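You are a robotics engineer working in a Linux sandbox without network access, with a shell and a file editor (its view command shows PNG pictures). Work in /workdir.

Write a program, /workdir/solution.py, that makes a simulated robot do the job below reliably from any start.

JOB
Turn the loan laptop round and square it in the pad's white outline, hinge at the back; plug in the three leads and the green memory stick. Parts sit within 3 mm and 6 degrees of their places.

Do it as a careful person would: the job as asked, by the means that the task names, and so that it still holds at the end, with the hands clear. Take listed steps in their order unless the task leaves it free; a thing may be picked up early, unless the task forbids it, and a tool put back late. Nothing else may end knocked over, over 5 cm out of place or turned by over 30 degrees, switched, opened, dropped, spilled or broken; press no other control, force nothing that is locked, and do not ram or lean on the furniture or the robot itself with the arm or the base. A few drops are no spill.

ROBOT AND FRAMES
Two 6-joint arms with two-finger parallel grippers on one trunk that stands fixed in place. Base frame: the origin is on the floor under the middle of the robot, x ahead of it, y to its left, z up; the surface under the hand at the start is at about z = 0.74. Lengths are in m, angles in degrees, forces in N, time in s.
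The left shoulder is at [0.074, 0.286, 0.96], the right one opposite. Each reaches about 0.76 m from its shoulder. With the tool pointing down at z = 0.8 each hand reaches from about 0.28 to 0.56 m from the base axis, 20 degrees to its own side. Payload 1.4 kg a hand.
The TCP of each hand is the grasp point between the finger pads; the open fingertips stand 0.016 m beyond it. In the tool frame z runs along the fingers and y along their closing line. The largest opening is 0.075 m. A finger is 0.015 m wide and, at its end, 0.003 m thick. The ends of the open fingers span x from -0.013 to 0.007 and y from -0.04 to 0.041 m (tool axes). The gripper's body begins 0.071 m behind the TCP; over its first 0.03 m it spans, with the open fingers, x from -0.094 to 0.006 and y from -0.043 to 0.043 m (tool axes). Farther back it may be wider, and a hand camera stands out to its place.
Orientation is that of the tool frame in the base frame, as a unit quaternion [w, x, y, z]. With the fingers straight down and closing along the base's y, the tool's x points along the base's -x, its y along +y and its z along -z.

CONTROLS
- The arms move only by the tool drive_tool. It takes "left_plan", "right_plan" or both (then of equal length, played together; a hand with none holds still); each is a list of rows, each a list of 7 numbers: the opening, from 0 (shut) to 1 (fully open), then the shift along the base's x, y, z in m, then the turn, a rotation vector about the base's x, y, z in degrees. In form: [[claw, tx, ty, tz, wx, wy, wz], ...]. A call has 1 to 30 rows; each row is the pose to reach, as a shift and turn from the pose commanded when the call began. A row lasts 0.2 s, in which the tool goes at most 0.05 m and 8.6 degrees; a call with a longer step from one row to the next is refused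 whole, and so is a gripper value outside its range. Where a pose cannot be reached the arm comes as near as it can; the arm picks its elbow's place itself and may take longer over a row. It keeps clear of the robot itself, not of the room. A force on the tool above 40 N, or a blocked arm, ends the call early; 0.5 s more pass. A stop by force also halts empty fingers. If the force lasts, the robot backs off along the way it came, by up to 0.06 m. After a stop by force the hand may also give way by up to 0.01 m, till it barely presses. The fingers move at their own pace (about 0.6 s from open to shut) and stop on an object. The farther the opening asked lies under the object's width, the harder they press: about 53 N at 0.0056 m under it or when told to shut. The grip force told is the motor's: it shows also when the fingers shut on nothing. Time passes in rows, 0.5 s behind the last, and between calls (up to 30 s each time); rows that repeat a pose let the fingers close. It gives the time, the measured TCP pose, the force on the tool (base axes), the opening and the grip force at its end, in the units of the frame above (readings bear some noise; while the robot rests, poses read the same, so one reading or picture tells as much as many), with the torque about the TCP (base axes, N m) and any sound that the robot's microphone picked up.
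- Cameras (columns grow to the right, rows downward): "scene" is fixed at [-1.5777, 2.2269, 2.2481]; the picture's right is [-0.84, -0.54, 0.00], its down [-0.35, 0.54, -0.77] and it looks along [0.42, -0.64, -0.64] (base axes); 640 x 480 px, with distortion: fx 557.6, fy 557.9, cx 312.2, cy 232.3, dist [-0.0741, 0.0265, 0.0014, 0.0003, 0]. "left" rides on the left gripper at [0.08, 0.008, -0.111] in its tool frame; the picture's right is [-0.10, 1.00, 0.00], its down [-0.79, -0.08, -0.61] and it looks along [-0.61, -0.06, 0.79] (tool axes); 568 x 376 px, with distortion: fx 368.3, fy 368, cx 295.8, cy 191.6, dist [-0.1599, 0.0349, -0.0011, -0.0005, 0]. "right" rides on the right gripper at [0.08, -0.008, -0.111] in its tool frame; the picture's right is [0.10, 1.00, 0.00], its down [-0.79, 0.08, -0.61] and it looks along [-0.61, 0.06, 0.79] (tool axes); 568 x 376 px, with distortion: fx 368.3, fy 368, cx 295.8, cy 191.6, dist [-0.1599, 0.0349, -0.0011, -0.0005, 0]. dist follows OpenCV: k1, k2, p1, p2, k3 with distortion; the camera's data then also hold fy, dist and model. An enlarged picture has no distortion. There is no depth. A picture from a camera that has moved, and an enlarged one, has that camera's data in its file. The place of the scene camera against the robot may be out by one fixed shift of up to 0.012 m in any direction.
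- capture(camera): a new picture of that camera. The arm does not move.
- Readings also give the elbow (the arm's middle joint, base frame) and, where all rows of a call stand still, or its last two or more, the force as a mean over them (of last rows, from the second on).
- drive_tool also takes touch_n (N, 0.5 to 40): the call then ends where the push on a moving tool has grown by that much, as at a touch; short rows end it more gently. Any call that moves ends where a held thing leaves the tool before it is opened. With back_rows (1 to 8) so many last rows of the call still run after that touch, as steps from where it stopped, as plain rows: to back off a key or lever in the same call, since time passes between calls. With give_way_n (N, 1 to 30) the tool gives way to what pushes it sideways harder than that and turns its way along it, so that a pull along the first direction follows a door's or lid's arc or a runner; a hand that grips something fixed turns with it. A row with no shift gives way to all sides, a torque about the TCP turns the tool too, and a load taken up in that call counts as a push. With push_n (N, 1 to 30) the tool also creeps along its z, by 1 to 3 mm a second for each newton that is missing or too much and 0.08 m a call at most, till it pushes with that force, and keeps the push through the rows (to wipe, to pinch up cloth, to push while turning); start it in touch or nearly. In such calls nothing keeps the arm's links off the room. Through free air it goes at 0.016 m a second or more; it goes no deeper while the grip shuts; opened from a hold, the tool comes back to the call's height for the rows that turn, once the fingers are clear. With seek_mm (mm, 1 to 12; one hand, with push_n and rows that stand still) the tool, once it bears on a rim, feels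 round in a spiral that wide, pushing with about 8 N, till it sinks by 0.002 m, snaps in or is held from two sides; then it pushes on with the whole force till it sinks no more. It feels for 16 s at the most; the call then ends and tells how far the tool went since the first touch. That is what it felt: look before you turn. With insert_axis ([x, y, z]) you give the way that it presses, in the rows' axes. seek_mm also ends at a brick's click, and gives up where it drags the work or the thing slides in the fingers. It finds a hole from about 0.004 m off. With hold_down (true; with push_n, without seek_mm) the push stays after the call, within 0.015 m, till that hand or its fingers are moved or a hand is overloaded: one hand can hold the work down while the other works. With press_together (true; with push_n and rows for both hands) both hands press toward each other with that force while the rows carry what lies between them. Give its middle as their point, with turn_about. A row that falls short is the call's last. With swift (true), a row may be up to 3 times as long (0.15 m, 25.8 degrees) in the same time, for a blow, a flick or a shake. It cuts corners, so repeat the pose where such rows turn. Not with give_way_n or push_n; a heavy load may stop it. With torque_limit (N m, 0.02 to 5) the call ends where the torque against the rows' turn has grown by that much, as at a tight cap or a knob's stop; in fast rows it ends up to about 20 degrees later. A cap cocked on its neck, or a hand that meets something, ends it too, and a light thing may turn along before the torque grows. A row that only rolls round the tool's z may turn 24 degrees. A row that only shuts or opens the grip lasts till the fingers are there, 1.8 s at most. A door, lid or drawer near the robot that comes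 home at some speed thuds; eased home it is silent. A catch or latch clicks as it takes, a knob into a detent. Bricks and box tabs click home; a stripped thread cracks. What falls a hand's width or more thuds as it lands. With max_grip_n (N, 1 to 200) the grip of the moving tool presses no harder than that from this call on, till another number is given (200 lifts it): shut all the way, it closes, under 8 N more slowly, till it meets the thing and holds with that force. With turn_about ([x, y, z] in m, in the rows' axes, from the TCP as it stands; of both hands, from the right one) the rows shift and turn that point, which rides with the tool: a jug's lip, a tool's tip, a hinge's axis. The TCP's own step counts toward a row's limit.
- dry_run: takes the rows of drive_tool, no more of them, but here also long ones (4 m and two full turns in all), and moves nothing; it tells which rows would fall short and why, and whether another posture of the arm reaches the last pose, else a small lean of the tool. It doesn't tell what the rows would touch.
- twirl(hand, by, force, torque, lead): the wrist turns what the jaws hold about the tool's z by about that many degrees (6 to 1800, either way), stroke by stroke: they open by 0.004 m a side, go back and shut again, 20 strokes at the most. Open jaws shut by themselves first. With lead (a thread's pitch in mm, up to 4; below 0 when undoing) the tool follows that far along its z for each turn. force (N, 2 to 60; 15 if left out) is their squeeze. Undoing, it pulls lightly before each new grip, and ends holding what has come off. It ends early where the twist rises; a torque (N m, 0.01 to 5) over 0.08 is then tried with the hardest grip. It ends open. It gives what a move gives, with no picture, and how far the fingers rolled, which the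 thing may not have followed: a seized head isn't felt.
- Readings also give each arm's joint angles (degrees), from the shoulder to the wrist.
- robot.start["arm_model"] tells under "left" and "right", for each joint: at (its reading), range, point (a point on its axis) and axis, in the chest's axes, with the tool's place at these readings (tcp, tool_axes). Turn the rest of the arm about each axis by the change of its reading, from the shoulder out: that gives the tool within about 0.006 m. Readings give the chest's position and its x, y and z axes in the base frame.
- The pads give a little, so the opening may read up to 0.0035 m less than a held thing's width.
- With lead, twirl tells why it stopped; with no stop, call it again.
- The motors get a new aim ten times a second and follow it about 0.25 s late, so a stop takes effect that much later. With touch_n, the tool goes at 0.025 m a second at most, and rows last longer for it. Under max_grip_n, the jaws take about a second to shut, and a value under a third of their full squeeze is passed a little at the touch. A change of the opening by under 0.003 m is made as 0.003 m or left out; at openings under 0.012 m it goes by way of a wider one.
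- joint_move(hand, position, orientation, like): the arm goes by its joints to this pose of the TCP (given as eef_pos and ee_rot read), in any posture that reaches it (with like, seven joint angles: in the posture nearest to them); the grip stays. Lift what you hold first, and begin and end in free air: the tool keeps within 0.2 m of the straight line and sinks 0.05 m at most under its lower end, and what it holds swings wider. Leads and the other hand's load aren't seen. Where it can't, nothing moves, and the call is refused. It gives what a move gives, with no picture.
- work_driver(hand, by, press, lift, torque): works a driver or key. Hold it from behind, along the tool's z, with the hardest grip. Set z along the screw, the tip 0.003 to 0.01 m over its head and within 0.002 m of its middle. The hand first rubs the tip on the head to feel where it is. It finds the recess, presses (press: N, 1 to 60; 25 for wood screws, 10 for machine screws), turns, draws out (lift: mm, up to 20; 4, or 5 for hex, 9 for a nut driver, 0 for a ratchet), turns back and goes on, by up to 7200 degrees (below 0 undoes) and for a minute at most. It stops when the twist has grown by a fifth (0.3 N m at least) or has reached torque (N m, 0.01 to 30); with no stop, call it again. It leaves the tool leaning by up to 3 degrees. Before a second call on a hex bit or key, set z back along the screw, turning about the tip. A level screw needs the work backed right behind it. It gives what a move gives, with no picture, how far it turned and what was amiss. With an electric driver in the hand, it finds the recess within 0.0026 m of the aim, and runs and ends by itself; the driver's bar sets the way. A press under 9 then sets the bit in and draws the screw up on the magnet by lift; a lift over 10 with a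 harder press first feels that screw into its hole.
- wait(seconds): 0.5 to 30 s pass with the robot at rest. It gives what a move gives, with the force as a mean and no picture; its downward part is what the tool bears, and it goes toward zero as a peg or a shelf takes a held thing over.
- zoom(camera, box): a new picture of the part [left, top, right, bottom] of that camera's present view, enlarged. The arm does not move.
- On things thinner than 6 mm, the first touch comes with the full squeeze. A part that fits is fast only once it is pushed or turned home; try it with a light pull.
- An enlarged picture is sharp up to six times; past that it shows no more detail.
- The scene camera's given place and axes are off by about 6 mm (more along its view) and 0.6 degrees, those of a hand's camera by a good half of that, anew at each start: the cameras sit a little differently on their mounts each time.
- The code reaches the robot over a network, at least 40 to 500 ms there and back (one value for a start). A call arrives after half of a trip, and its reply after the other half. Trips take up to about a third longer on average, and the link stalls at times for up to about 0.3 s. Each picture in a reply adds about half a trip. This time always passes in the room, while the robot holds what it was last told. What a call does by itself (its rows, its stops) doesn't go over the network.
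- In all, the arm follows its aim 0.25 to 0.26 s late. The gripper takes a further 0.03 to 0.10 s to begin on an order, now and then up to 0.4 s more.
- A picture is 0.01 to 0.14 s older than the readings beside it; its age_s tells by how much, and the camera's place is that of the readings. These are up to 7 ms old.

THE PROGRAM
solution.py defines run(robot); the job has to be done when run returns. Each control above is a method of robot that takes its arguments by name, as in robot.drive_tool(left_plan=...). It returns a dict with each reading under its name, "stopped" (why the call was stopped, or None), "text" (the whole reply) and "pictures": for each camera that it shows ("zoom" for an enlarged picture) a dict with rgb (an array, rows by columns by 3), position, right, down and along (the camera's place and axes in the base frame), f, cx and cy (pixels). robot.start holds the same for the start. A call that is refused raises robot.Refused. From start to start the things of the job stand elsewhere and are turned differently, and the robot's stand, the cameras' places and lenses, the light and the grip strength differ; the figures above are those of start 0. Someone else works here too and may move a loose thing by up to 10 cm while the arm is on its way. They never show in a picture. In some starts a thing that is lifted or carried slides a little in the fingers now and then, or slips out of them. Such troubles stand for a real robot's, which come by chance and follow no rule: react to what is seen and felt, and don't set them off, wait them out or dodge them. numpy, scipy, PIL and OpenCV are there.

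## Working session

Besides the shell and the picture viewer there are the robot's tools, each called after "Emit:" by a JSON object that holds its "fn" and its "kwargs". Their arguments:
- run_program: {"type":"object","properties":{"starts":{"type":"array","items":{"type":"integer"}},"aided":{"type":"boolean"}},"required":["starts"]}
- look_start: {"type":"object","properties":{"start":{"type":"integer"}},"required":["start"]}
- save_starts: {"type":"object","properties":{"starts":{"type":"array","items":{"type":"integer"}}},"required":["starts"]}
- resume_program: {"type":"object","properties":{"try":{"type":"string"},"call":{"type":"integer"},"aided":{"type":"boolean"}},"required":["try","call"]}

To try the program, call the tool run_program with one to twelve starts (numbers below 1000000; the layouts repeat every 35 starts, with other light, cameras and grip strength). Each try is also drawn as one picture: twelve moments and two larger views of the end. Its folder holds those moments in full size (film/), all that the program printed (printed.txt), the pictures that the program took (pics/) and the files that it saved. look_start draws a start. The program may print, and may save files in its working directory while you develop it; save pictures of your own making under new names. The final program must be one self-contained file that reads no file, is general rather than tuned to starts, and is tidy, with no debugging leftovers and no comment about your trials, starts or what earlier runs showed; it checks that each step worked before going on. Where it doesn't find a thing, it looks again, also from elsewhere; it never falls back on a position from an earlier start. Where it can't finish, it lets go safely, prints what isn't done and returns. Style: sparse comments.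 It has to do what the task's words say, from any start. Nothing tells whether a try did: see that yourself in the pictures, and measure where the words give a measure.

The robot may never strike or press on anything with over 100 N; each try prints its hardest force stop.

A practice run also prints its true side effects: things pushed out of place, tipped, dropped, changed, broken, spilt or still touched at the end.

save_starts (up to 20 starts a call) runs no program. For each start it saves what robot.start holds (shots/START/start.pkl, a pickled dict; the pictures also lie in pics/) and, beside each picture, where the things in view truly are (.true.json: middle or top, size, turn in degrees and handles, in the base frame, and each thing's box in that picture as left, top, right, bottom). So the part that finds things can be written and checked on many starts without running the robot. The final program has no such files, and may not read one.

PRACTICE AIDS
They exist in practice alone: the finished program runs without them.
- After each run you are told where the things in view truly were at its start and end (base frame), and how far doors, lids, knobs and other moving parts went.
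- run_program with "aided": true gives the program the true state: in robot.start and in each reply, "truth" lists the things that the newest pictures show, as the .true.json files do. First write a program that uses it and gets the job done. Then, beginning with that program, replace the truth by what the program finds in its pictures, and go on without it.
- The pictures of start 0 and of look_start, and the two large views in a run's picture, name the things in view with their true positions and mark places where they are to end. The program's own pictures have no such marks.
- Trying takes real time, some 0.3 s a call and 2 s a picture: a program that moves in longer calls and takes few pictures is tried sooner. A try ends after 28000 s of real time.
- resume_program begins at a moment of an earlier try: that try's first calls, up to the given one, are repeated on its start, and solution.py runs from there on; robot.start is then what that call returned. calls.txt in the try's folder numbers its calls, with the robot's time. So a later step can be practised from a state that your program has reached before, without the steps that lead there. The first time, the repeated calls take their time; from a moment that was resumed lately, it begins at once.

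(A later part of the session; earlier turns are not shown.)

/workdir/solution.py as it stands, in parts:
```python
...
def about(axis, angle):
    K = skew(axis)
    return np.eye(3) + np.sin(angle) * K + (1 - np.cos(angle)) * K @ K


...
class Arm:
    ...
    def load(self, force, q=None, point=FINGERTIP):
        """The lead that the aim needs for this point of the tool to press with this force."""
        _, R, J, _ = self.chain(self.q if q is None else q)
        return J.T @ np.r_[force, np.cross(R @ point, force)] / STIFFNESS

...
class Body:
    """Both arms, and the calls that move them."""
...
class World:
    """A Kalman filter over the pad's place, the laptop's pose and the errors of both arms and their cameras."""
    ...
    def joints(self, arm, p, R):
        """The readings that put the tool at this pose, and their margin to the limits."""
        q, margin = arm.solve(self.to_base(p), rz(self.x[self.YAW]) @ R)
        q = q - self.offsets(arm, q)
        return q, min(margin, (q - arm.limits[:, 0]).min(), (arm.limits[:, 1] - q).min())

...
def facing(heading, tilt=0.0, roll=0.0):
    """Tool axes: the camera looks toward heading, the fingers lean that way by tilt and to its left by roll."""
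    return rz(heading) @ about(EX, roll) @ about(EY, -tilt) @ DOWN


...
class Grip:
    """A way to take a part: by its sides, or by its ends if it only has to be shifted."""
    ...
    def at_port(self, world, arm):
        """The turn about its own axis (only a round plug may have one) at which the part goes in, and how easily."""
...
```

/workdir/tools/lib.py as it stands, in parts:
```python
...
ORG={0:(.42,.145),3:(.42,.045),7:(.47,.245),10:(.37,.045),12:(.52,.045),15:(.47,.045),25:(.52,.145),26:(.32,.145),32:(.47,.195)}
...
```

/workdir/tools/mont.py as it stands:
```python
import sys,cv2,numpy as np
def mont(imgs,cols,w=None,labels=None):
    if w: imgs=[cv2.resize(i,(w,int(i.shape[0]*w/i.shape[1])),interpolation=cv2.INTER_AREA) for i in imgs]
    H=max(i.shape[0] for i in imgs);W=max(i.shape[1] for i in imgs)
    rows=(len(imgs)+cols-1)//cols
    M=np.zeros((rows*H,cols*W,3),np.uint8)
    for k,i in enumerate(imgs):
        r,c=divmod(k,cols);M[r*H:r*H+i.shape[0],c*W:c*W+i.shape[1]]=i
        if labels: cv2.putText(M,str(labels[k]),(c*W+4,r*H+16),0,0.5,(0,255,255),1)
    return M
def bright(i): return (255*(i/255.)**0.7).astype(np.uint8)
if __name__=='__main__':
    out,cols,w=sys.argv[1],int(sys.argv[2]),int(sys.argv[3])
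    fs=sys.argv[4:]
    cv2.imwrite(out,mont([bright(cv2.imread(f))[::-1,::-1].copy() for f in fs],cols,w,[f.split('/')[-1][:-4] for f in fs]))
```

View /workdir/runs/047_start402/film.png

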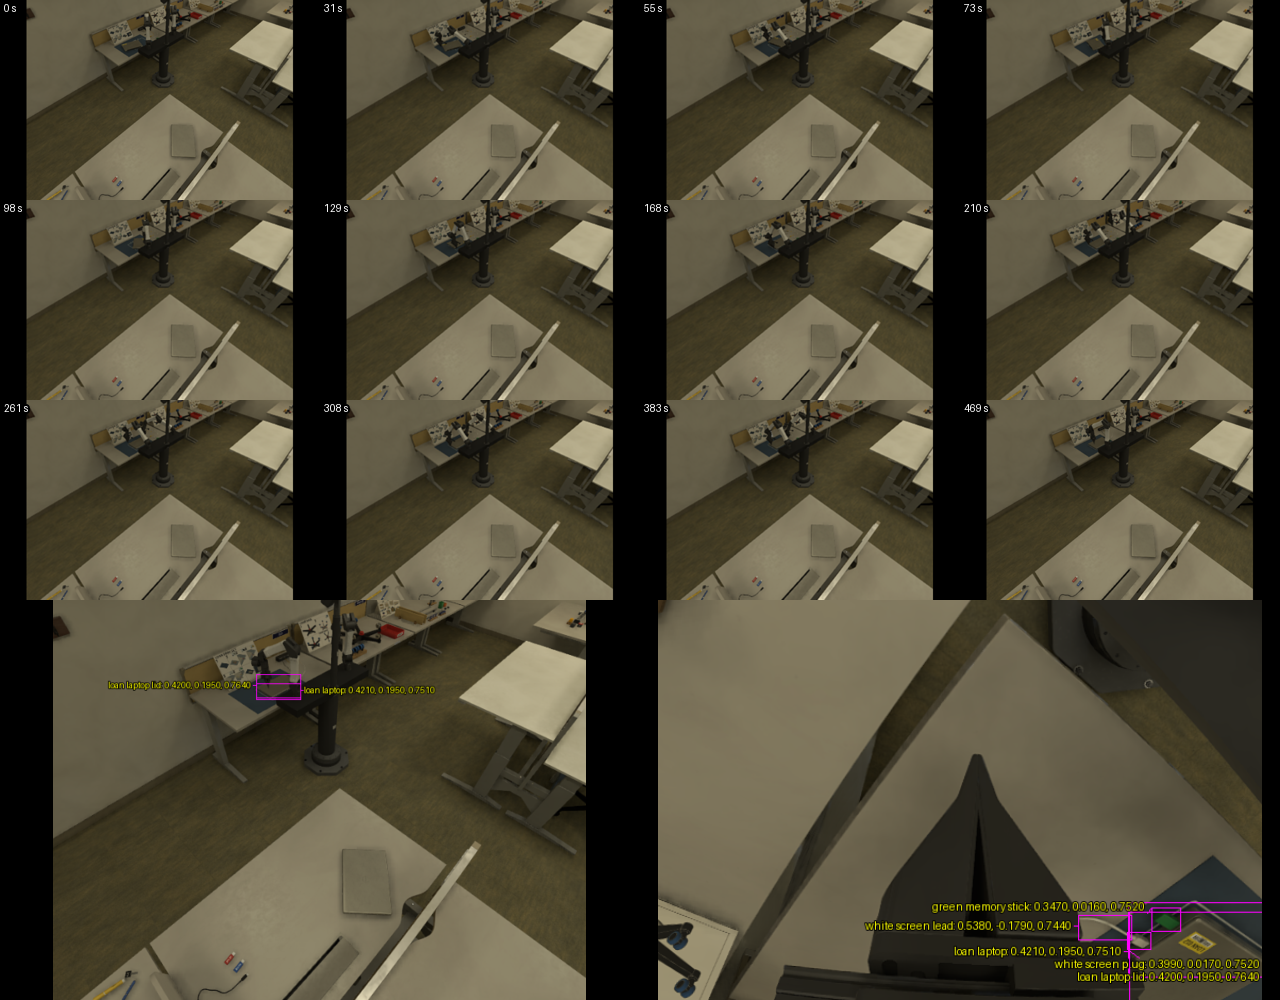

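View /tmp/v1.png

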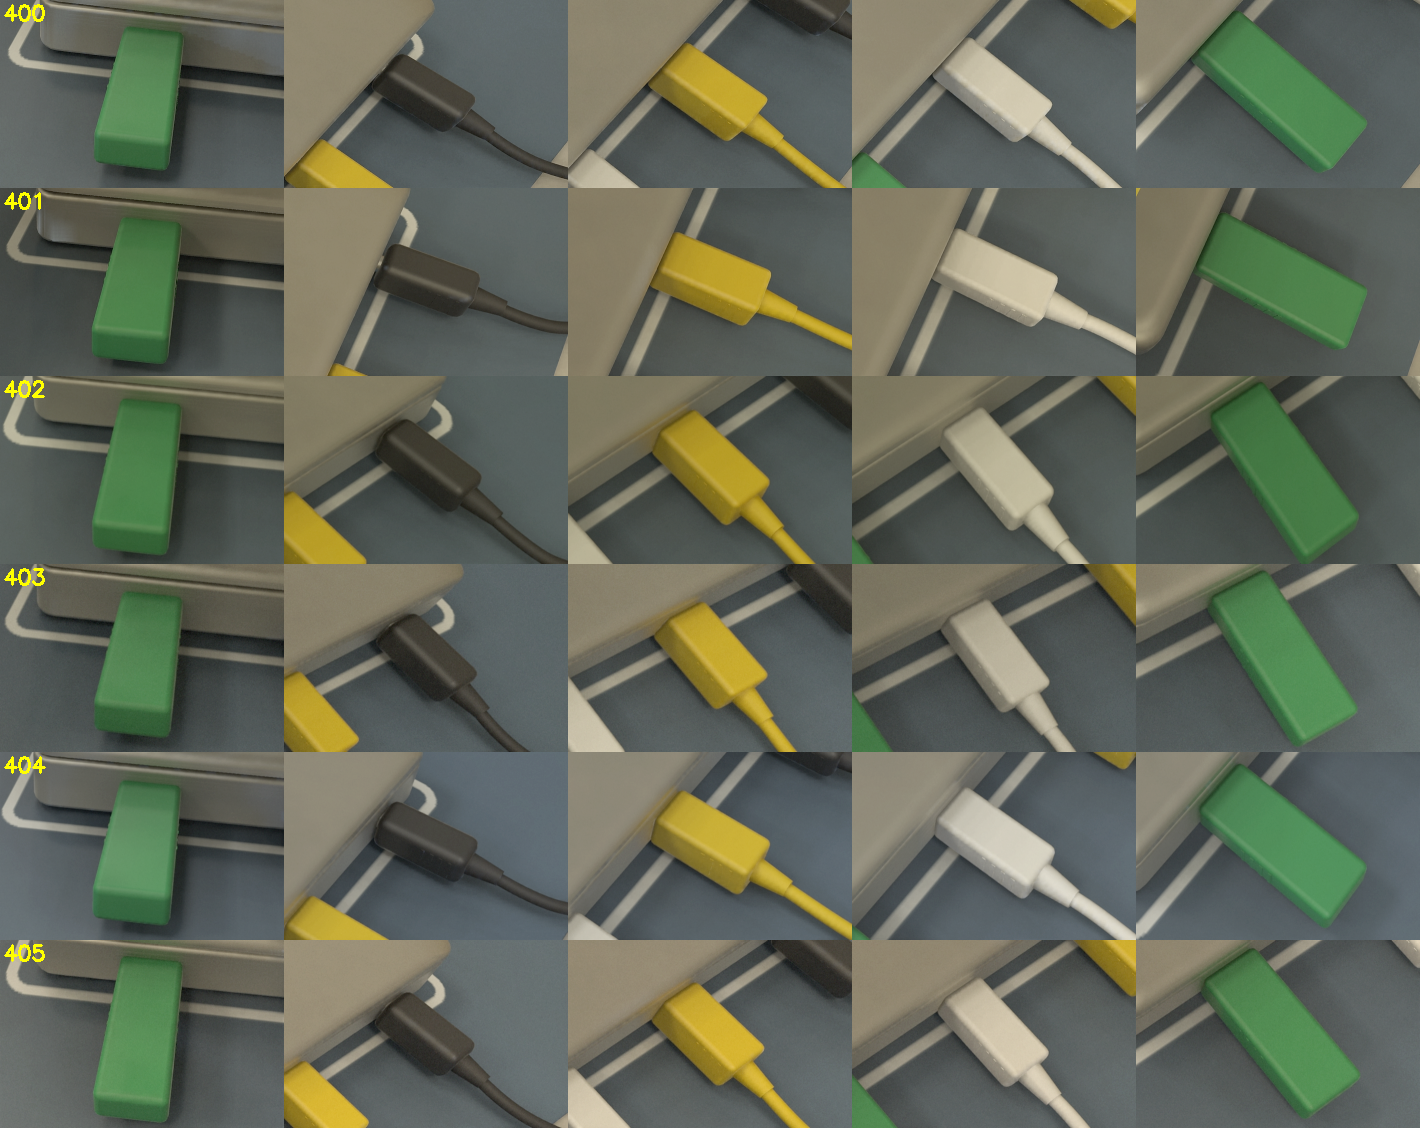

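View /tmp/v2.png

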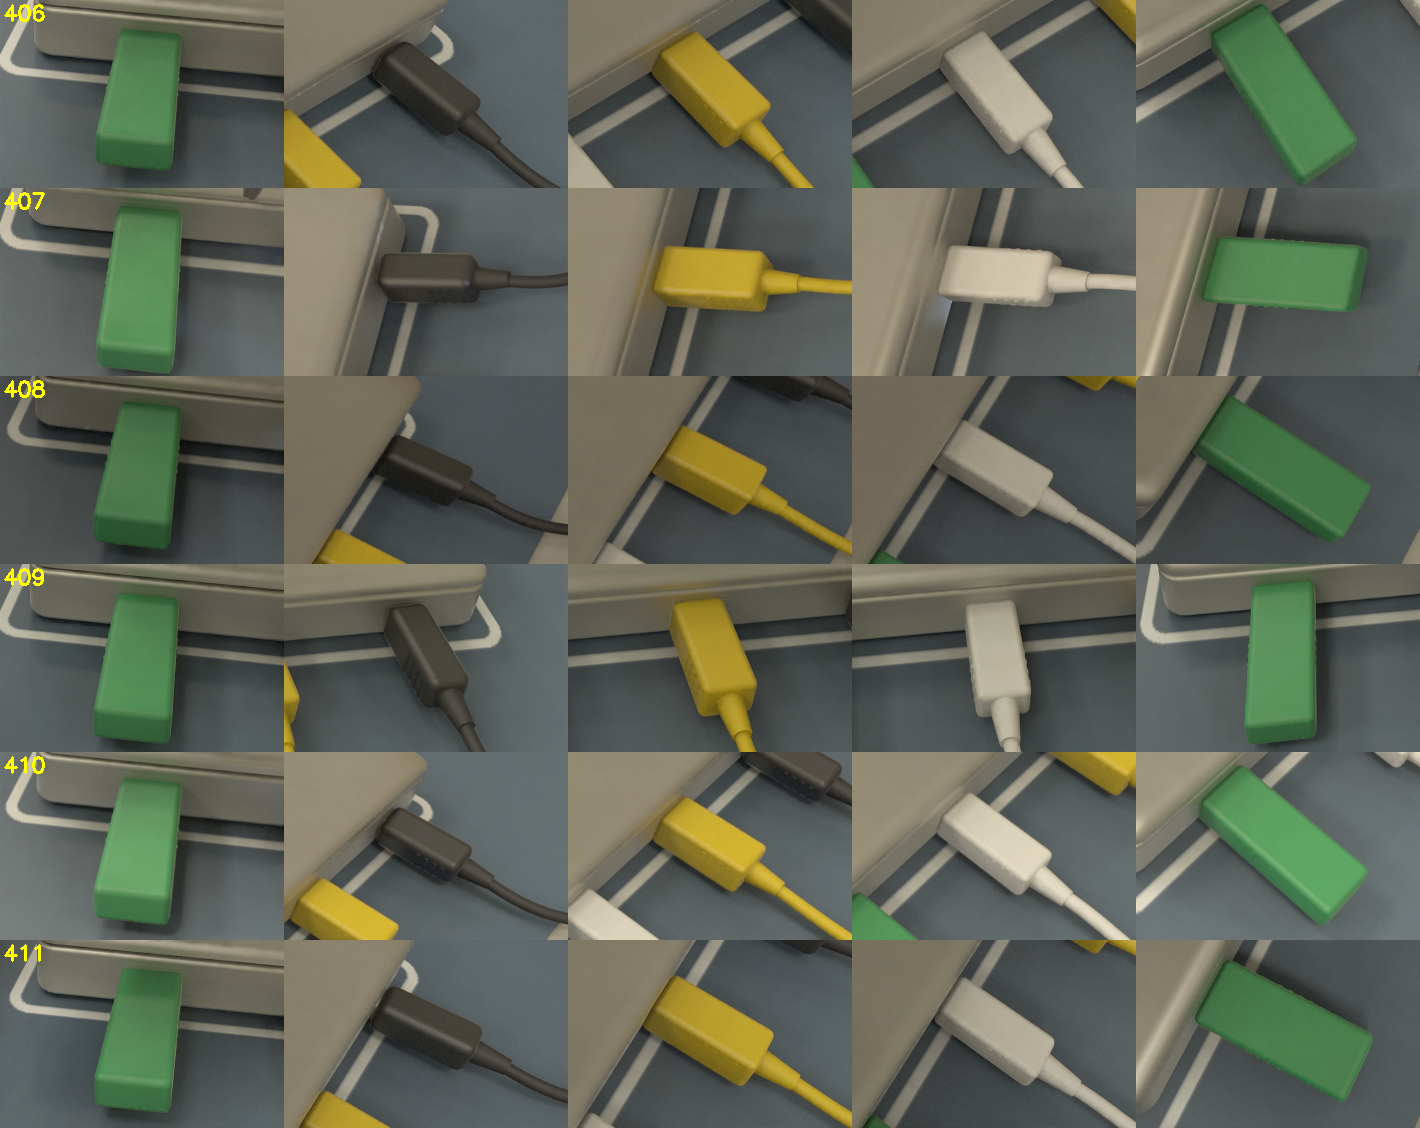

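Emit:
{"fn": "run_program", "kwargs": {"starts": [412,413,414,415,416,417,418,419,420,421,422,423]}}

```text
start 412: the program ran to its end; ended at 471 s after 334 calls; force stops 0; side effects: none; picture: runs/048_start412/film.png
truly, at the start (base frame, m): loan laptop middle [0.492, 0.15, 0.751], turned 90.0 degrees; black power plug middle [0.617, -0.13, 0.746], turned -2.0 degrees; yellow network plug middle [0.483, -0.189, 0.746], turned -4.0 degrees; white screen plug middle [0.448, -0.15, 0.745], turned 1.0 degrees; green memory stick middle [0.411, -0.148, 0.745], turned 4.0 degrees; loan laptop lid middle [0.493, 0.15, 0.764], turned to -0.0 degrees (shut 0.0, open 110.0); white screen lead middle [0.594, -0.305, 0.743]; yellow network lead middle [0.628, -0.268, 0.743]; black power lead middle [0.687, -0.207, 0.743]
truly, at the end (base frame, m): loan laptop middle [0.47, 0.146, 0.751], turned -90.0 degrees; white screen plug middle [0.448, -0.033, 0.752], turned 0.0 degrees; green memory stick middle [0.396, -0.033, 0.752], turned 0.0 degrees; loan laptop lid middle [0.469, 0.146, 0.764], turned to -0.0 degrees (shut 0.0, open 110.0); white screen lead middle [0.588, -0.229, 0.744]
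truly, parts that move: loan laptop lid turns from 0 (shut) to 110 (open) degrees: -0 at the start, -0 to -0 on the way, -0 at the end

start 413: the program ran to its end; ended at 768 s after 536 calls; force stops 0; side effects: none; picture: runs/048_start413/film.png
truly, at the start (base frame, m): loan laptop middle [0.448, 0.441, 0.751], turned -65.0 degrees; black power plug middle [0.505, -0.078, 0.746], turned -6.0 degrees; yellow network plug middle [0.468, -0.054, 0.746], turned -4.0 degrees; white screen plug middle [0.405, -0.043, 0.745], turned 7.0 degrees; loan laptop lid middle [0.447, 0.44, 0.764], turned to -0.0 degrees (shut 0.0, open 110.0); white screen lead middle [0.546, -0.202, 0.743]; yellow network lead middle [0.588, -0.162, 0.743]
truly, at the end (base frame, m): loan laptop middle [0.42, 0.245, 0.751], turned -90.0 degrees; black power plug middle [0.502, 0.068, 0.752], turned 2.0 degrees; yellow network plug middle [0.45, 0.07, 0.752], turned 2.0 degrees; white screen plug middle [0.4, 0.066, 0.751], turned 7.0 degrees; green memory stick middle [0.345, 0.067, 0.752], turned 0.0 degrees; loan laptop lid middle [0.419, 0.245, 0.764], turned to -0.0 degrees (shut 0.0, open 110.0)
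truly, parts that move: loan laptop lid turns from 0 (shut) to 110 (open) degrees: -0 at the start, -0 to -0 on the way, -0 at the end
Trouble: the white screen lead is not in its port
Trouble: the white screen lead could not be found and picked up
Trouble: the white screen lead could not be found and picked up
Trouble: the white screen lead could not be found and picked up
Trouble: the white screen lead could not be found and picked up
Not done: the white screen lead is not plugged in.

start 414: the program ran to its end; ended at 580 s after 340 calls; force stops 0; side effects: none; picture: runs/048_start414/film.png
truly, at the start (base frame, m): loan laptop middle [0.491, 0.22, 0.751], turned 173.0 degrees; black power plug middle [0.565, -0.155, 0.746], turned 0.0 degrees; yellow network plug middle [0.507, -0.169, 0.746], turned 5.0 degrees; white screen plug middle [0.47, -0.184, 0.745], turned 1.0 degrees; green memory stick middle [0.41, -0.142, 0.745], turned -8.0 degrees; loan laptop lid middle [0.491, 0.221, 0.764], turned to -0.0 degrees (shut 0.0, open 110.0)
truly, at the end (base frame, m): loan laptop middle [0.47, 0.145, 0.751], turned -90.0 degrees; white screen plug middle [0.448, -0.033, 0.752], turned 0.0 degrees; green memory stick middle [0.396, -0.034, 0.752], turned 0.0 degrees; loan laptop lid middle [0.469, 0.145, 0.764], turned to -0.0 degrees (shut 0.0, open 110.0); white screen lead middle [0.586, -0.228, 0.744]
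truly, parts that move: loan laptop lid turns from 0 (shut) to 110 (open) degrees: -0 at the start, -0 to -0 on the way, -0 at the end

start 415: the program ran to its end; ended at 574 s after 332 calls; force stops 0; side effects: none; picture: runs/048_start415/film.png
truly, at the start (base frame, m): loan laptop middle [0.419, 0.202, 0.751], turned -10.0 degrees; black power plug middle [0.489, -0.143, 0.746], turned -7.0 degrees; yellow network plug middle [0.426, -0.146, 0.746], turned -2.0 degrees; white screen plug middle [0.335, -0.14, 0.745], turned 2.0 degrees; green memory stick middle [0.265, -0.168, 0.745], turned -24.0 degrees; white screen lead middle [0.491, -0.273, 0.743]; loan laptop lid middle [0.419, 0.2, 0.764], turned to -0.0 degrees (shut 0.0, open 110.0); yellow network lead middle [0.545, -0.234, 0.743]; black power lead middle [0.583, -0.18, 0.743]
truly, at the end (base frame, m): loan laptop middle [0.369, 0.195, 0.751], turned -90.0 degrees; black power plug middle [0.452, 0.017, 0.752], turned 3.0 degrees; yellow network plug middle [0.399, 0.019, 0.752], turned 1.0 degrees; white screen plug middle [0.347, 0.016, 0.752], turned 0.0 degrees; green memory stick middle [0.295, 0.016, 0.752], turned 0.0 degrees; loan laptop lid middle [0.368, 0.195, 0.764], turned to -0.0 degrees (shut 0.0, open 110.0); white screen lead middle [0.485, -0.178, 0.744]
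truly, parts that move: loan laptop lid turns from 0 (shut) to 110 (open) degrees: -0 at the start, -0 to -0 on the way, -0 at the end

start 416: the program ran to its end; ended at 470 s after 326 calls; force stops 0; side effects: none; picture: runs/048_start416/film.png
truly, at the start (base frame, m): loan laptop middle [0.396, 0.148, 0.751], turned 130.0 degrees; black power plug middle [0.507, -0.164, 0.746], turned 5.0 degrees; yellow network plug middle [0.401, -0.133, 0.746], turned -8.0 degrees; white screen plug middle [0.342, -0.134, 0.745], turned 3.0 degrees; green memory stick middle [0.248, -0.163, 0.745], turned 21.0 degrees; white screen lead middle [0.492, -0.296, 0.743]; yellow network lead middle [0.528, -0.245, 0.743]; loan laptop lid middle [0.397, 0.149, 0.764], turned to -0.0 degrees (shut 0.0, open 110.0); black power lead middle [0.59, -0.222, 0.743]
truly, at the end (base frame, m): loan laptop middle [0.371, 0.145, 0.751], turned -90.0 degrees; black power plug middle [0.455, -0.032, 0.752], turned 3.0 degrees; yellow network plug middle [0.402, -0.03, 0.752], turned 1.0 degrees; white screen plug middle [0.35, -0.034, 0.752], turned 0.0 degrees; green memory stick middle [0.299, -0.035, 0.752], turned 0.0 degrees; loan laptop lid middle [0.37, 0.145, 0.764], turned to -0.0 degrees (shut 0.0, open 110.0); white screen lead middle [0.489, -0.231, 0.744]; yellow network lead middle [0.53, -0.182, 0.744]
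truly, parts that move: loan laptop lid turns from 0 (shut) to 110 (open) degrees: -0 at the start, -0 to -0 on the way, -0 at the end

start 417: the program ran to its end; ended at 490 s after 329 calls; force stops 0; side effects: none; picture: runs/048_start417/film.png
truly, at the start (base frame, m): loan laptop middle [0.49, 0.337, 0.751], turned -89.0 degrees; black power plug middle [0.605, -0.101, 0.746], turned 3.0 degrees; yellow network plug middle [0.536, -0.096, 0.746], turned 8.0 degrees; white screen plug middle [0.449, -0.125, 0.745], turned 7.0 degrees; green memory stick middle [0.361, -0.13, 0.745], turned -33.0 degrees; loan laptop lid middle [0.489, 0.337, 0.764], turned to -0.0 degrees (shut 0.0, open 110.0); white screen lead middle [0.596, -0.269, 0.743]
truly, at the end (base frame, m): loan laptop middle [0.469, 0.195, 0.751], turned -89.0 degrees; black power plug middle [0.554, 0.019, 0.752], turned 4.0 degrees; yellow network plug middle [0.501, 0.02, 0.752], turned 2.0 degrees; white screen plug middle [0.449, 0.017, 0.752], turned 1.0 degrees; green memory stick middle [0.397, 0.015, 0.752], turned 1.0 degrees; loan laptop lid middle [0.467, 0.195, 0.764], turned to -0.0 degrees (shut 0.0, open 110.0)
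truly, parts that move: loan laptop lid turns from 0 (shut) to 110 (open) degrees: -0 at the start, -0 to -0 on the way, -0 at the end

start 418: the program ran to its end; ended at 532 s after 316 calls; force stops 0; side effects: none; picture: runs/048_start418/film.png
truly, at the start (base frame, m): loan laptop middle [0.447, 0.293, 0.751], turned 84.0 degrees; black power plug middle [0.504, -0.103, 0.746], turned 6.0 degrees; yellow network plug middle [0.432, -0.128, 0.746], turned -3.0 degrees; white screen plug middle [0.391, -0.108, 0.745], turned 4.0 degrees; green memory stick middle [0.353, -0.144, 0.745], turned 5.0 degrees; loan laptop lid middle [0.448, 0.293, 0.764], turned to -0.0 degrees (shut 0.0, open 110.0); white screen lead middle [0.543, -0.259, 0.743]; yellow network lead middle [0.577, -0.213, 0.743]; black power lead middle [0.62, -0.155, 0.743]
truly, at the end (base frame, m): loan laptop middle [0.419, 0.195, 0.751], turned -90.0 degrees; black power plug middle [0.503, 0.018, 0.752], turned 3.0 degrees; yellow network plug middle [0.45, 0.02, 0.752], turned 1.0 degrees; white screen plug middle [0.398, 0.017, 0.752], turned 0.0 degrees; green memory stick middle [0.346, 0.016, 0.752], turned 1.0 degrees; loan laptop lid middle [0.418, 0.195, 0.764], turned to -0.0 degrees (shut 0.0, open 110.0); white screen lead middle [0.538, -0.18, 0.744]
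truly, parts that move: loan laptop lid turns from 0 (shut) to 110 (open) degrees: -0 at the start, -0 to -0 on the way, -0 at the end

start 419: the program ran to its end; ended at 635 s after 379 calls; force stops 0; side effects: none; picture: runs/048_start419/film.png
truly, at the start (base frame, m): loan laptop middle [0.45, 0.112, 0.751], turned -159.0 degrees; black power plug middle [0.531, -0.129, 0.746], turned 5.0 degrees; yellow network plug middle [0.478, -0.182, 0.746], turned 0.0 degrees; white screen plug middle [0.383, -0.13, 0.745], turned 1.0 degrees; green memory stick middle [0.304, -0.153, 0.745], turned 11.0 degrees; loan laptop lid middle [0.449, 0.113, 0.764], turned to -0.0 degrees (shut 0.0, open 110.0); white screen lead middle [0.538, -0.291, 0.743]; yellow network lead middle [0.595, -0.279, 0.743]; black power lead middle [0.627, -0.201, 0.743]
truly, at the end (base frame, m): loan laptop middle [0.419, 0.145, 0.751], turned -90.0 degrees; black power plug middle [0.504, -0.031, 0.752], turned 4.0 degrees; yellow network plug middle [0.451, -0.03, 0.752], turned 2.0 degrees; white screen plug middle [0.399, -0.033, 0.752], turned 0.0 degrees; green memory stick middle [0.347, -0.034, 0.752], turned 0.0 degrees; loan laptop lid middle [0.418, 0.145, 0.764], turned to -0.0 degrees (shut 0.0, open 110.0); white screen lead middle [0.539, -0.23, 0.744]
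truly, parts that move: loan laptop lid turns from 0 (shut) to 110 (open) degrees: -0 at the start, -0 to -0 on the way, -0 at the end

start 420: the program ran to its end; ended at 481 s after 326 calls; force stops 0; side effects: none; picture: runs/048_start420/film.png
truly, at the start (base frame, m): loan laptop middle [0.475, 0.093, 0.751], turned 67.0 degrees; black power plug middle [0.568, -0.19, 0.746], turned 2.0 degrees; yellow network plug middle [0.502, -0.153, 0.746], turned 6.0 degrees; white screen plug middle [0.408, -0.2, 0.745], turned 5.0 degrees; green memory stick middle [0.298, -0.21, 0.745], turned 7.0 degrees; loan laptop lid middle [0.476, 0.093, 0.764], turned to -0.0 degrees (shut 0.0, open 110.0); white screen lead middle [0.552, -0.334, 0.743]; yellow network lead middle [0.604, -0.27, 0.743]; black power lead middle [0.648, -0.235, 0.743]
truly, at the end (base frame, m): loan laptop middle [0.421, 0.145, 0.751], turned -90.0 degrees; white screen plug middle [0.399, -0.033, 0.752], turned 0.0 degrees; green memory stick middle [0.347, -0.034, 0.752], turned 0.0 degrees; loan laptop lid middle [0.42, 0.145, 0.764], turned to -0.0 degrees (shut 0.0, open 110.0); white screen lead middle [0.536, -0.228, 0.744]
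truly, parts that move: loan laptop lid turns from 0 (shut) to 110 (open) degrees: -0 at the start, -0 to -0 on the way, -0 at the end

start 421: the program ran to its end; ended at 543 s after 392 calls; force stops 0; side effects: none; picture: runs/048_start421/film.png
truly, at the start (base frame, m): loan laptop middle [0.41, 0.129, 0.751], turned 6.0 degrees; black power plug middle [0.472, -0.124, 0.746], turned 1.0 degrees; yellow network plug middle [0.382, -0.086, 0.746], turned -7.0 degrees; white screen plug middle [0.347, -0.09, 0.745], turned 1.0 degrees; green memory stick middle [0.269, -0.126, 0.745], turned -12.0 degrees; loan laptop lid middle [0.41, 0.128, 0.764], turned to -0.0 degrees (shut 0.0, open 110.0); yellow network lead middle [0.522, -0.189, 0.743]; white screen lead middle [0.493, -0.25, 0.743]; black power lead middle [0.577, -0.169, 0.743]
truly, at the end (base frame, m): loan laptop middle [0.369, 0.196, 0.751], turned -90.0 degrees; black power plug middle [0.453, 0.019, 0.752], turned 3.0 degrees; yellow network plug middle [0.4, 0.02, 0.752], turned 0.0 degrees; white screen plug middle [0.348, 0.017, 0.752], turned 0.0 degrees; green memory stick middle [0.296, 0.016, 0.752], turned 0.0 degrees; loan laptop lid middle [0.368, 0.196, 0.764], turned to -0.0 degrees (shut 0.0, open 110.0); white screen lead middle [0.489, -0.18, 0.743]
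truly, parts that move: loan laptop lid turns from 0 (shut) to 110 (open) degrees: -0 at the start, -0 to -0 on the way, -0 at the end

start 422: the program ran to its end; ended at 626 s after 384 calls; force stops 0; side effects: none; picture: runs/048_start422/film.png
truly, at the start (base frame, m): loan laptop middle [0.384, 0.231, 0.751], turned -159.0 degrees; black power plug middle [0.467, -0.106, 0.746], turned -4.0 degrees; yellow network plug middle [0.429, -0.138, 0.746], turned 4.0 degrees; white screen plug middle [0.373, -0.143, 0.745], turned 6.0 degrees; green memory stick middle [0.309, -0.184, 0.745], turned -34.0 degrees; loan laptop lid middle [0.384, 0.232, 0.764], turned to -0.0 degrees (shut 0.0, open 110.0); white screen lead middle [0.508, -0.284, 0.743]; yellow network lead middle [0.549, -0.233, 0.743]; black power lead middle [0.572, -0.159, 0.743]
truly, at the end (base frame, m): loan laptop middle [0.371, 0.195, 0.751], turned -90.0 degrees; black power plug middle [0.454, 0.018, 0.752], turned 2.0 degrees; yellow network plug middle [0.401, 0.02, 0.752], turned 1.0 degrees; white screen plug middle [0.349, 0.017, 0.752], turned 0.0 degrees; green memory stick middle [0.297, 0.016, 0.751], turned 0.0 degrees; loan laptop lid middle [0.37, 0.195, 0.764], turned to -0.0 degrees (shut 0.0, open 110.0); white screen lead middle [0.486, -0.178, 0.744]
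truly, parts that move: loan laptop lid turns from 0 (shut) to 110 (open) degrees: -0 at the start, -0 to -0 on the way, -0 at the end

start 423: the program ran to its end; ended at 393 s after 302 calls; force stops 0; side effects: none; picture: runs/048_start423/film.png
truly, at the start (base frame, m): loan laptop middle [0.466, 0.186, 0.751], turned -132.0 degrees; black power plug middle [0.524, -0.237, 0.746], turned -6.0 degrees; yellow network plug middle [0.484, -0.297, 0.746], turned -8.0 degrees; white screen plug middle [0.38, -0.255, 0.745], turned -2.0 degrees; green memory stick middle [0.277, -0.262, 0.745], turned 4.0 degrees; loan laptop lid middle [0.465, 0.187, 0.764], turned to -0.0 degrees (shut 0.0, open 110.0); white screen lead middle [0.538, -0.404, 0.743]; yellow network lead middle [0.597, -0.386, 0.743]; black power lead middle [0.623, -0.301, 0.743]
truly, at the end (base frame, m): loan laptop middle [0.421, 0.046, 0.751], turned -90.0 degrees; white screen plug middle [0.399, -0.132, 0.752], turned 0.0 degrees; green memory stick middle [0.346, -0.133, 0.751], turned 0.0 degrees; white screen lead middle [0.539, -0.33, 0.744]
truly, parts that move: loan laptop lid turns from 0 (shut) to 110 (open) degrees: -0 at the start, -0 to -0 on the way, -0 at the end
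```

```bash
cd /workdir && grep -n "ORG" tools/lib.py | head; cat > /tmp/tw.py <<'EOF'
import importlib.util, numpy as np, pickle,glob,types
from lib import ORG
s=importlib.util.spec_from_file_location('b','/workdir/solution.py'); B=importlib.util.module_from_spec(s); s.loader.exec_module(B)
f=sorted(glob.glob('/workdir/shots/*/start.pkl'))[0]
r=types.SimpleNamespace(start=pickle.load(open(f,'rb')))
body=B.Body(r); w=B.World(body); part=w.parts[0]; D=B.DEG
seen={}
for k in range(35):
    seen.setdefault(tuple(np.round(ORG[k],3)),[]).append(k)
for o,ks in sorted(seen.items()):
    w.x[:2]=o[:2]
    out=[]
    for tilt in (22,30,38):
        g=B.Grip(part,tilt)
        ms=[]
        for tw in (0,4,8,12,16):
            R=B.about(B.EY,-tw*D)@B.facing(np.pi/2,g.tilt)
            ms.append(int(w.joints(body.right,part.port-[0,0.02,0.005]-R@B.FINGERTIP,R)[1]/D))
        out.append(f"t{tilt}: tw={g.at_port(w,body.right)[0]/D:2.0f} {ms}")
    print([float(v) for v in o[:2]],ks,' | '.join(out))
EOF
./py /tmp/tw.py
```

```text
8:ORG={0:(.42,.145),3:(.42,.045),7:(.47,.245),10:(.37,.045),12:(.52,.045),15:(.47,.045),25:(.52,.145),26:(.32,.145),32:(.47,.195)}
10:    for k in ks: ORG[k]=o
14:    y=L['yaw']+90; y=y+180*np.round((a-y)/180); o=(0,0) if s is None else ORG[s%35]
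47:    c=np.array(t['centre'])-[*ORG[s%35],.741]; R=rz(t['yaw']*DEG); return c-R[:,1]*(part.nose-0.01*part.corded)/2,R
[0.32, 0.145] [26] t22: tw= 0 [61, 65, 66, 63, 59] | t30: tw= 0 [62, 64, 61, 57, 53] | t38: tw= 0 [55, 57, 56, 52, 49]
[0.37, 0.045] [10] t22: tw= 0 [49, 49, 49, 50, 50] | t30: tw= 0 [46, 47, 47, 47, 47] | t38: tw= 0 [44, 44, 44, 44, 44]
[0.37, 0.095] [16, 23] t22: tw= 0 [54, 56, 56, 56, 56] | t30: tw= 0 [53, 54, 54, 54, 54] | t38: tw= 0 [52, 52, 52, 52, 52]
[0.37, 0.145] [4, 18, 22, 31] t22: tw= 0 [52, 59, 62, 62, 62] | t30: tw= 0 [60, 60, 60, 60, 60] | t38: tw= 0 [54, 56, 58, 59, 59]
[0.37, 0.195] [1, 2, 5, 9, 14, 30] t22: tw= 0 [42, 48, 54, 59, 64] | t30: tw= 0 [51, 57, 62, 65, 65] | t38: tw= 0 [56, 58, 60, 63, 64]
[0.37, 0.245] [6, 8, 24] t22: tw= 4 [26, 34, 41, 46, 52] | t30: tw= 0 [39, 45, 51, 56, 61] | t38: tw= 0 [49, 54, 59, 64, 68]
[0.42, 0.045] [3] t22: tw= 0 [45, 47, 47, 47, 47] | t30: tw= 0 [44, 45, 45, 45, 45] | t38: tw= 0 [42, 42, 42, 42, 42]
[0.42, 0.145] [0, 20, 34] t22: tw= 0 [33, 41, 48, 54, 58] | t30: tw= 0 [41, 48, 54, 57, 57] | t38: tw= 0 [47, 54, 56, 56, 56]
[0.42, 0.195] [17, 33] t22: tw= 4 [17, 28, 36, 43, 49] | t30: tw= 0 [30, 38, 45, 51, 57] | t38: tw= 0 [39, 46, 52, 58, 61]
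[0.42, 0.245] [21, 28] t22: tw=12 [-60, 5, 18, 28, 35] | t30: tw= 8 [13, 24, 32, 39, 45] | t38: tw= 0 [28, 35, 42, 48, 53]
[0.47, 0.045] [15] t22: tw= 4 [24, 34, 43, 45, 45] | t30: tw= 0 [29, 39, 43, 43, 43] | t38: tw= 0 [33, 41, 41, 41, 41]
[0.47, 0.095] [11, 19] t22: tw= 8 [14, 26, 36, 44, 51] | t30: tw= 4 [23, 33, 42, 49, 49] | t38: tw= 0 [29, 38, 46, 48, 47]
[0.47, 0.145] [13, 27, 29] t22: tw=12 [-57, 13, 25, 34, 42] | t30: tw= 8 [12, 24, 34, 42, 48] | t38: tw= 4 [22, 32, 40, 47, 53]
[0.47, 0.195] [32] t22: tw=16 [-67, -60, 6, 20, 29] | t30: tw=12 [-59, 8, 21, 31, 39] | t38: tw= 8 [9, 22, 31, 39, 45]
[0.47, 0.245] [7] t22: tw=20 [-79, -72, -65, -58, 8] | t30: tw=20 [-69, -62, -4, 13, 24] | t38: tw=16 [-61, 2, 17, 26, 34]
[0.52, 0.045] [12] t22: tw=16 [-65, -57, 14, 27, 36] | t30: tw=12 [-62, 3, 20, 31, 40] | t38: tw=12 [-59, 10, 23, 33, 40]
[0.52, 0.145] [25] t22: tw=20 [-79, -71, -63, -3, 16] | t30: tw=20 [-72, -64, -12, 13, 25] | t38: tw=16 [-66, -59, 9, 22, 31]
```

```bash
cd /workdir && d=runs/048_start413; ls $d; ls $d/pics | grep png | tr '\n' ' '; echo; cut -c1-200 $d/calls.txt | sed -n 150,330p
```

```text
calls.txt
film
film.png
pics
printed.txt
solution.py
000_left.png 000_right.png 000_scene.png 006_right.png 010_left.png 014_right.png 027_left.png 038_left.png 049_left.png 070_left.png 087_left.png 090_left.png 099_right.png 102_right.png 103_zoom.png 110_right.png 111_zoom.png 115_right.png 116_zoom.png 123_right.png 142_right.png 143_zoom.png 149_right.png 150_zoom.png 153_left.png 161_right.png 164_right.png 165_zoom.png 172_right.png 173_zoom.png 176_right.png 177_zoom.png 184_right.png 206_right.png 207_zoom.png 210_left.png 218_right.png 222_right.png 223_zoom.png 229_right.png 230_zoom.png 233_right.png 234_zoom.png 241_right.png 258_right.png 259_zoom.png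 262_left.png 270_right.png 273_right.png 274_zoom.png 281_right.png 282_zoom.png 285_right.png 286_zoom.png 292_right.png 315_right.png 316_zoom.png 320_right.png 326_right.png 327_zoom.png 328_zoom.png 329_zoom.png 330_zoom.png 335_right.png 336_zoom.png 339_right.png 342_right.png 345_left.png 353_right.png 358_right.png 363_right.png 369_right.png 374_right.png 379_right.png 384_right.png 390_right.png 395_right.png 398_right.png 401_left.png 408_right.png 414_right.png 419_right.png 424_right.png 427_right.png 433_right.png 438_right.png 443_right.png 448_right.png 453_right.png 457_right.png 460_left.png 467_right.png 472_right.png 475_right.png 481_right.png 486_right.png 491_right.png 496_right.png 501_right.png 506_right.png 512_right.png 515_right.png 518_left.png 525_right.png 530_right.png 536_right.png 541_right.png 544_right.png 549_right.png 554_right.png 559_right.png 565_right.png 570_right.png 573_right.png 576_right.png 579_right.png 584_right.png 585_zoom.png 586_zoom.png 587_zoom.png 
150 244.1 s drive_tool
151 245.4 s drive_tool
152 246.8 s drive_tool
153 247.1 s capture
154 248.8 s drive_tool
155 250.4 s drive_tool
156 251.8 s drive_tool
157 253.2 s drive_tool
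158 254.6 s drive_tool
159 256.0 s drive_tool
160 257.6 s drive_tool
161 259.0 s drive_tool
162 260.8 s drive_tool
163 262.6 s drive_tool
164 264.5 s drive_tool
165 266.3 s drive_tool
166 268.1 s drive_tool
167 269.9 s drive_tool
168 272.1 s drive_tool
169 273.3 s drive_tool
170 275.1 s drive_tool
171 276.9 s drive_tool
172 278.3 s drive_tool
173 278.6 s capture
174 279.1 s zoom
175 280.9 s drive_tool
176 281.9 s joint_move
177 282.2 s capture
178 284.0 s drive_tool
179 286.1 s drive_tool
180 286.6 s dry_run
181 291.3 s drive_tool
182 292.8 s drive_tool
183 293.9 s joint_move
184 294.1 s capture
185 295.1 s dry_run
186 299.7 s drive_tool
187 300.0 s capture
188 300.7 s zoom
189 302.3 s drive_tool
190 303.7 s drive_tool
191 305.1 s drive_tool
192 306.5 s drive_tool
193 308.3 s drive_tool
194 308.6 s capture
195 309.2 s zoom
196 311.6 s drive_tool
197 313.1 s drive_tool
198 313.4 s capture
199 313.9 s zoom
200 315.5 s drive_tool
201 316.9 s drive_tool
202 318.4 s drive_tool
203 319.8 s drive_tool
204 321.2 s drive_tool
205 321.6 s capture
206 323.3 s drive_tool
207 324.6 s drive_tool
208 326.1 s drive_tool
209 327.5 s drive_tool
210 328.9 s drive_tool
211 330.3 s drive_tool
212 332.1 s drive_tool
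213 333.9 s drive_tool
214 335.8 s drive_tool
215 337.6 s drive_tool
216 339.8 s drive_tool
217 341.0 s drive_tool
218 342.8 s drive_tool
219 344.6 s drive_tool
220 346.0 s drive_tool
221 346.3 s capture
222 346.9 s zoom
223 348.7 s drive_tool
224 349.6 s joint_move
225 349.9 s capture
226 351.8 s drive_tool
227 353.8 s drive_tool
228 354.5 s dry_run
229 358.5 s drive_tool
230 359.9 s drive_tool
231 360.9 s joint_move
232 361.2 s capture
233 362.1 s dry_run
234 366.1 s drive_tool
235 366.4 s capture
236 367.1 s zoom
237 368.7 s drive_tool
238 370.1 s drive_tool
239 371.5 s drive_tool
240 373.0 s drive_tool
241 374.8 s drive_tool
242 375.1 s capture
243 375.6 s zoom
244 378.0 s drive_tool
245 379.4 s drive_tool
246 379.7 s capture
247 380.3 s zoom
248 381.9 s drive_tool
249 383.3 s drive_tool
250 384.7 s drive_tool
251 386.2 s drive_tool
252 387.6 s drive_tool
253 387.9 s capture
254 389.6 s drive_tool
255 391.1 s drive_tool
256 392.5 s drive_tool
257 394.0 s drive_tool
258 395.4 s drive_tool
259 397.3 s drive_tool
260 399.1 s drive_tool
261 401.0 s drive_tool
262 402.8 s drive_tool
263 404.7 s drive_tool
264 406.5 s drive_tool
265 408.3 s drive_tool
266 410.1 s drive_tool
267 412.0 s drive_tool
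268 413.8 s drive_tool
269 416.0 s drive_tool
270 417.3 s drive_tool
271 419.1 s drive_tool
272 420.7 s drive_tool
273 422.1 s drive_tool
274 422.5 s capture
275 423.1 s zoom
276 426.1 s drive_tool
277 430.0 s drive_tool
278 431.0 s joint_move
279 431.3 s capture
280 432.1 s dry_run
281 433.7 s drive_tool
282 434.9 s drive_tool
283 435.9 s joint_move
284 436.2 s capture
285 436.8 s zoom
286 437.3 s zoom
287 437.8 s zoom
288 438.3 s zoom
289 439.0 s dry_run
290 440.4 s drive_tool
291 441.6 s drive_tool
292 442.7 s joint_move
293 442.9 s capture
294 443.5 s zoom
295 445.6 s drive_tool
296 446.6 s joint_move
297 446.9 s capture
298 449.4 s drive_tool
299 450.4 s joint_move
300 450.8 s capture
301 453.9 s drive_tool
302 454.9 s joint_move
303 455.2 s capture
304 457.0 s drive_tool
305 459.0 s drive_tool
306 459.6 s dry_run
307 461.6 s drive_tool
308 462.8 s drive_tool
309 463.8 s joint_move
310 464.1 s capture
311 465.2 s dry_run
312 467.3 s drive_tool
313 468.5 s drive_tool
314 469.5 s joint_move
315 469.9 s capture
316 471.0 s dry_run
317 474.1 s drive_tool
318 475.3 s drive_tool
319 476.4 s joint_move
320 476.7 s capture
321 477.8 s dry_run
322 481.3 s drive_tool
323 482.5 s drive_tool
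324 483.5 s joint_move
325 483.8 s capture
326 484.8 s dry_run
327 487.1 s drive_tool
328 488.2 s drive_tool
329 489.3 s joint_move
330 489.6 s capture
```

```bash
cd /workdir && cat > tools/grid.py <<'EOF'
import sys,cv2,numpy as np,glob
d=glob.glob(f'/workdir/runs/{sys.argv[1]}')[0]; ims=[]
for n in sys.argv[2:]:
    f=sorted(glob.glob(f'{d}/pics/{int(n):03d}_*.png'))[0]; im=cv2.resize(cv2.imread(f),(568,376))[::-1,::-1]
    im=np.ascontiguousarray((255*(im/255.)**0.7).astype(np.uint8)); cv2.putText(im,n,(3,20),0,0.7,(0,255,255),2); ims.append(im)
while len(ims)%3: ims.append(ims[0]*0)
cv2.imwrite('/tmp/v.png',np.vstack([np.hstack(ims[i:i+3]) for i in range(0,len(ims),3)]))
EOF
python3 tools/grid.py 048_start413 241 258 259 270 273 281 285 292 315 326 329 336
```

```text
(no output)
```

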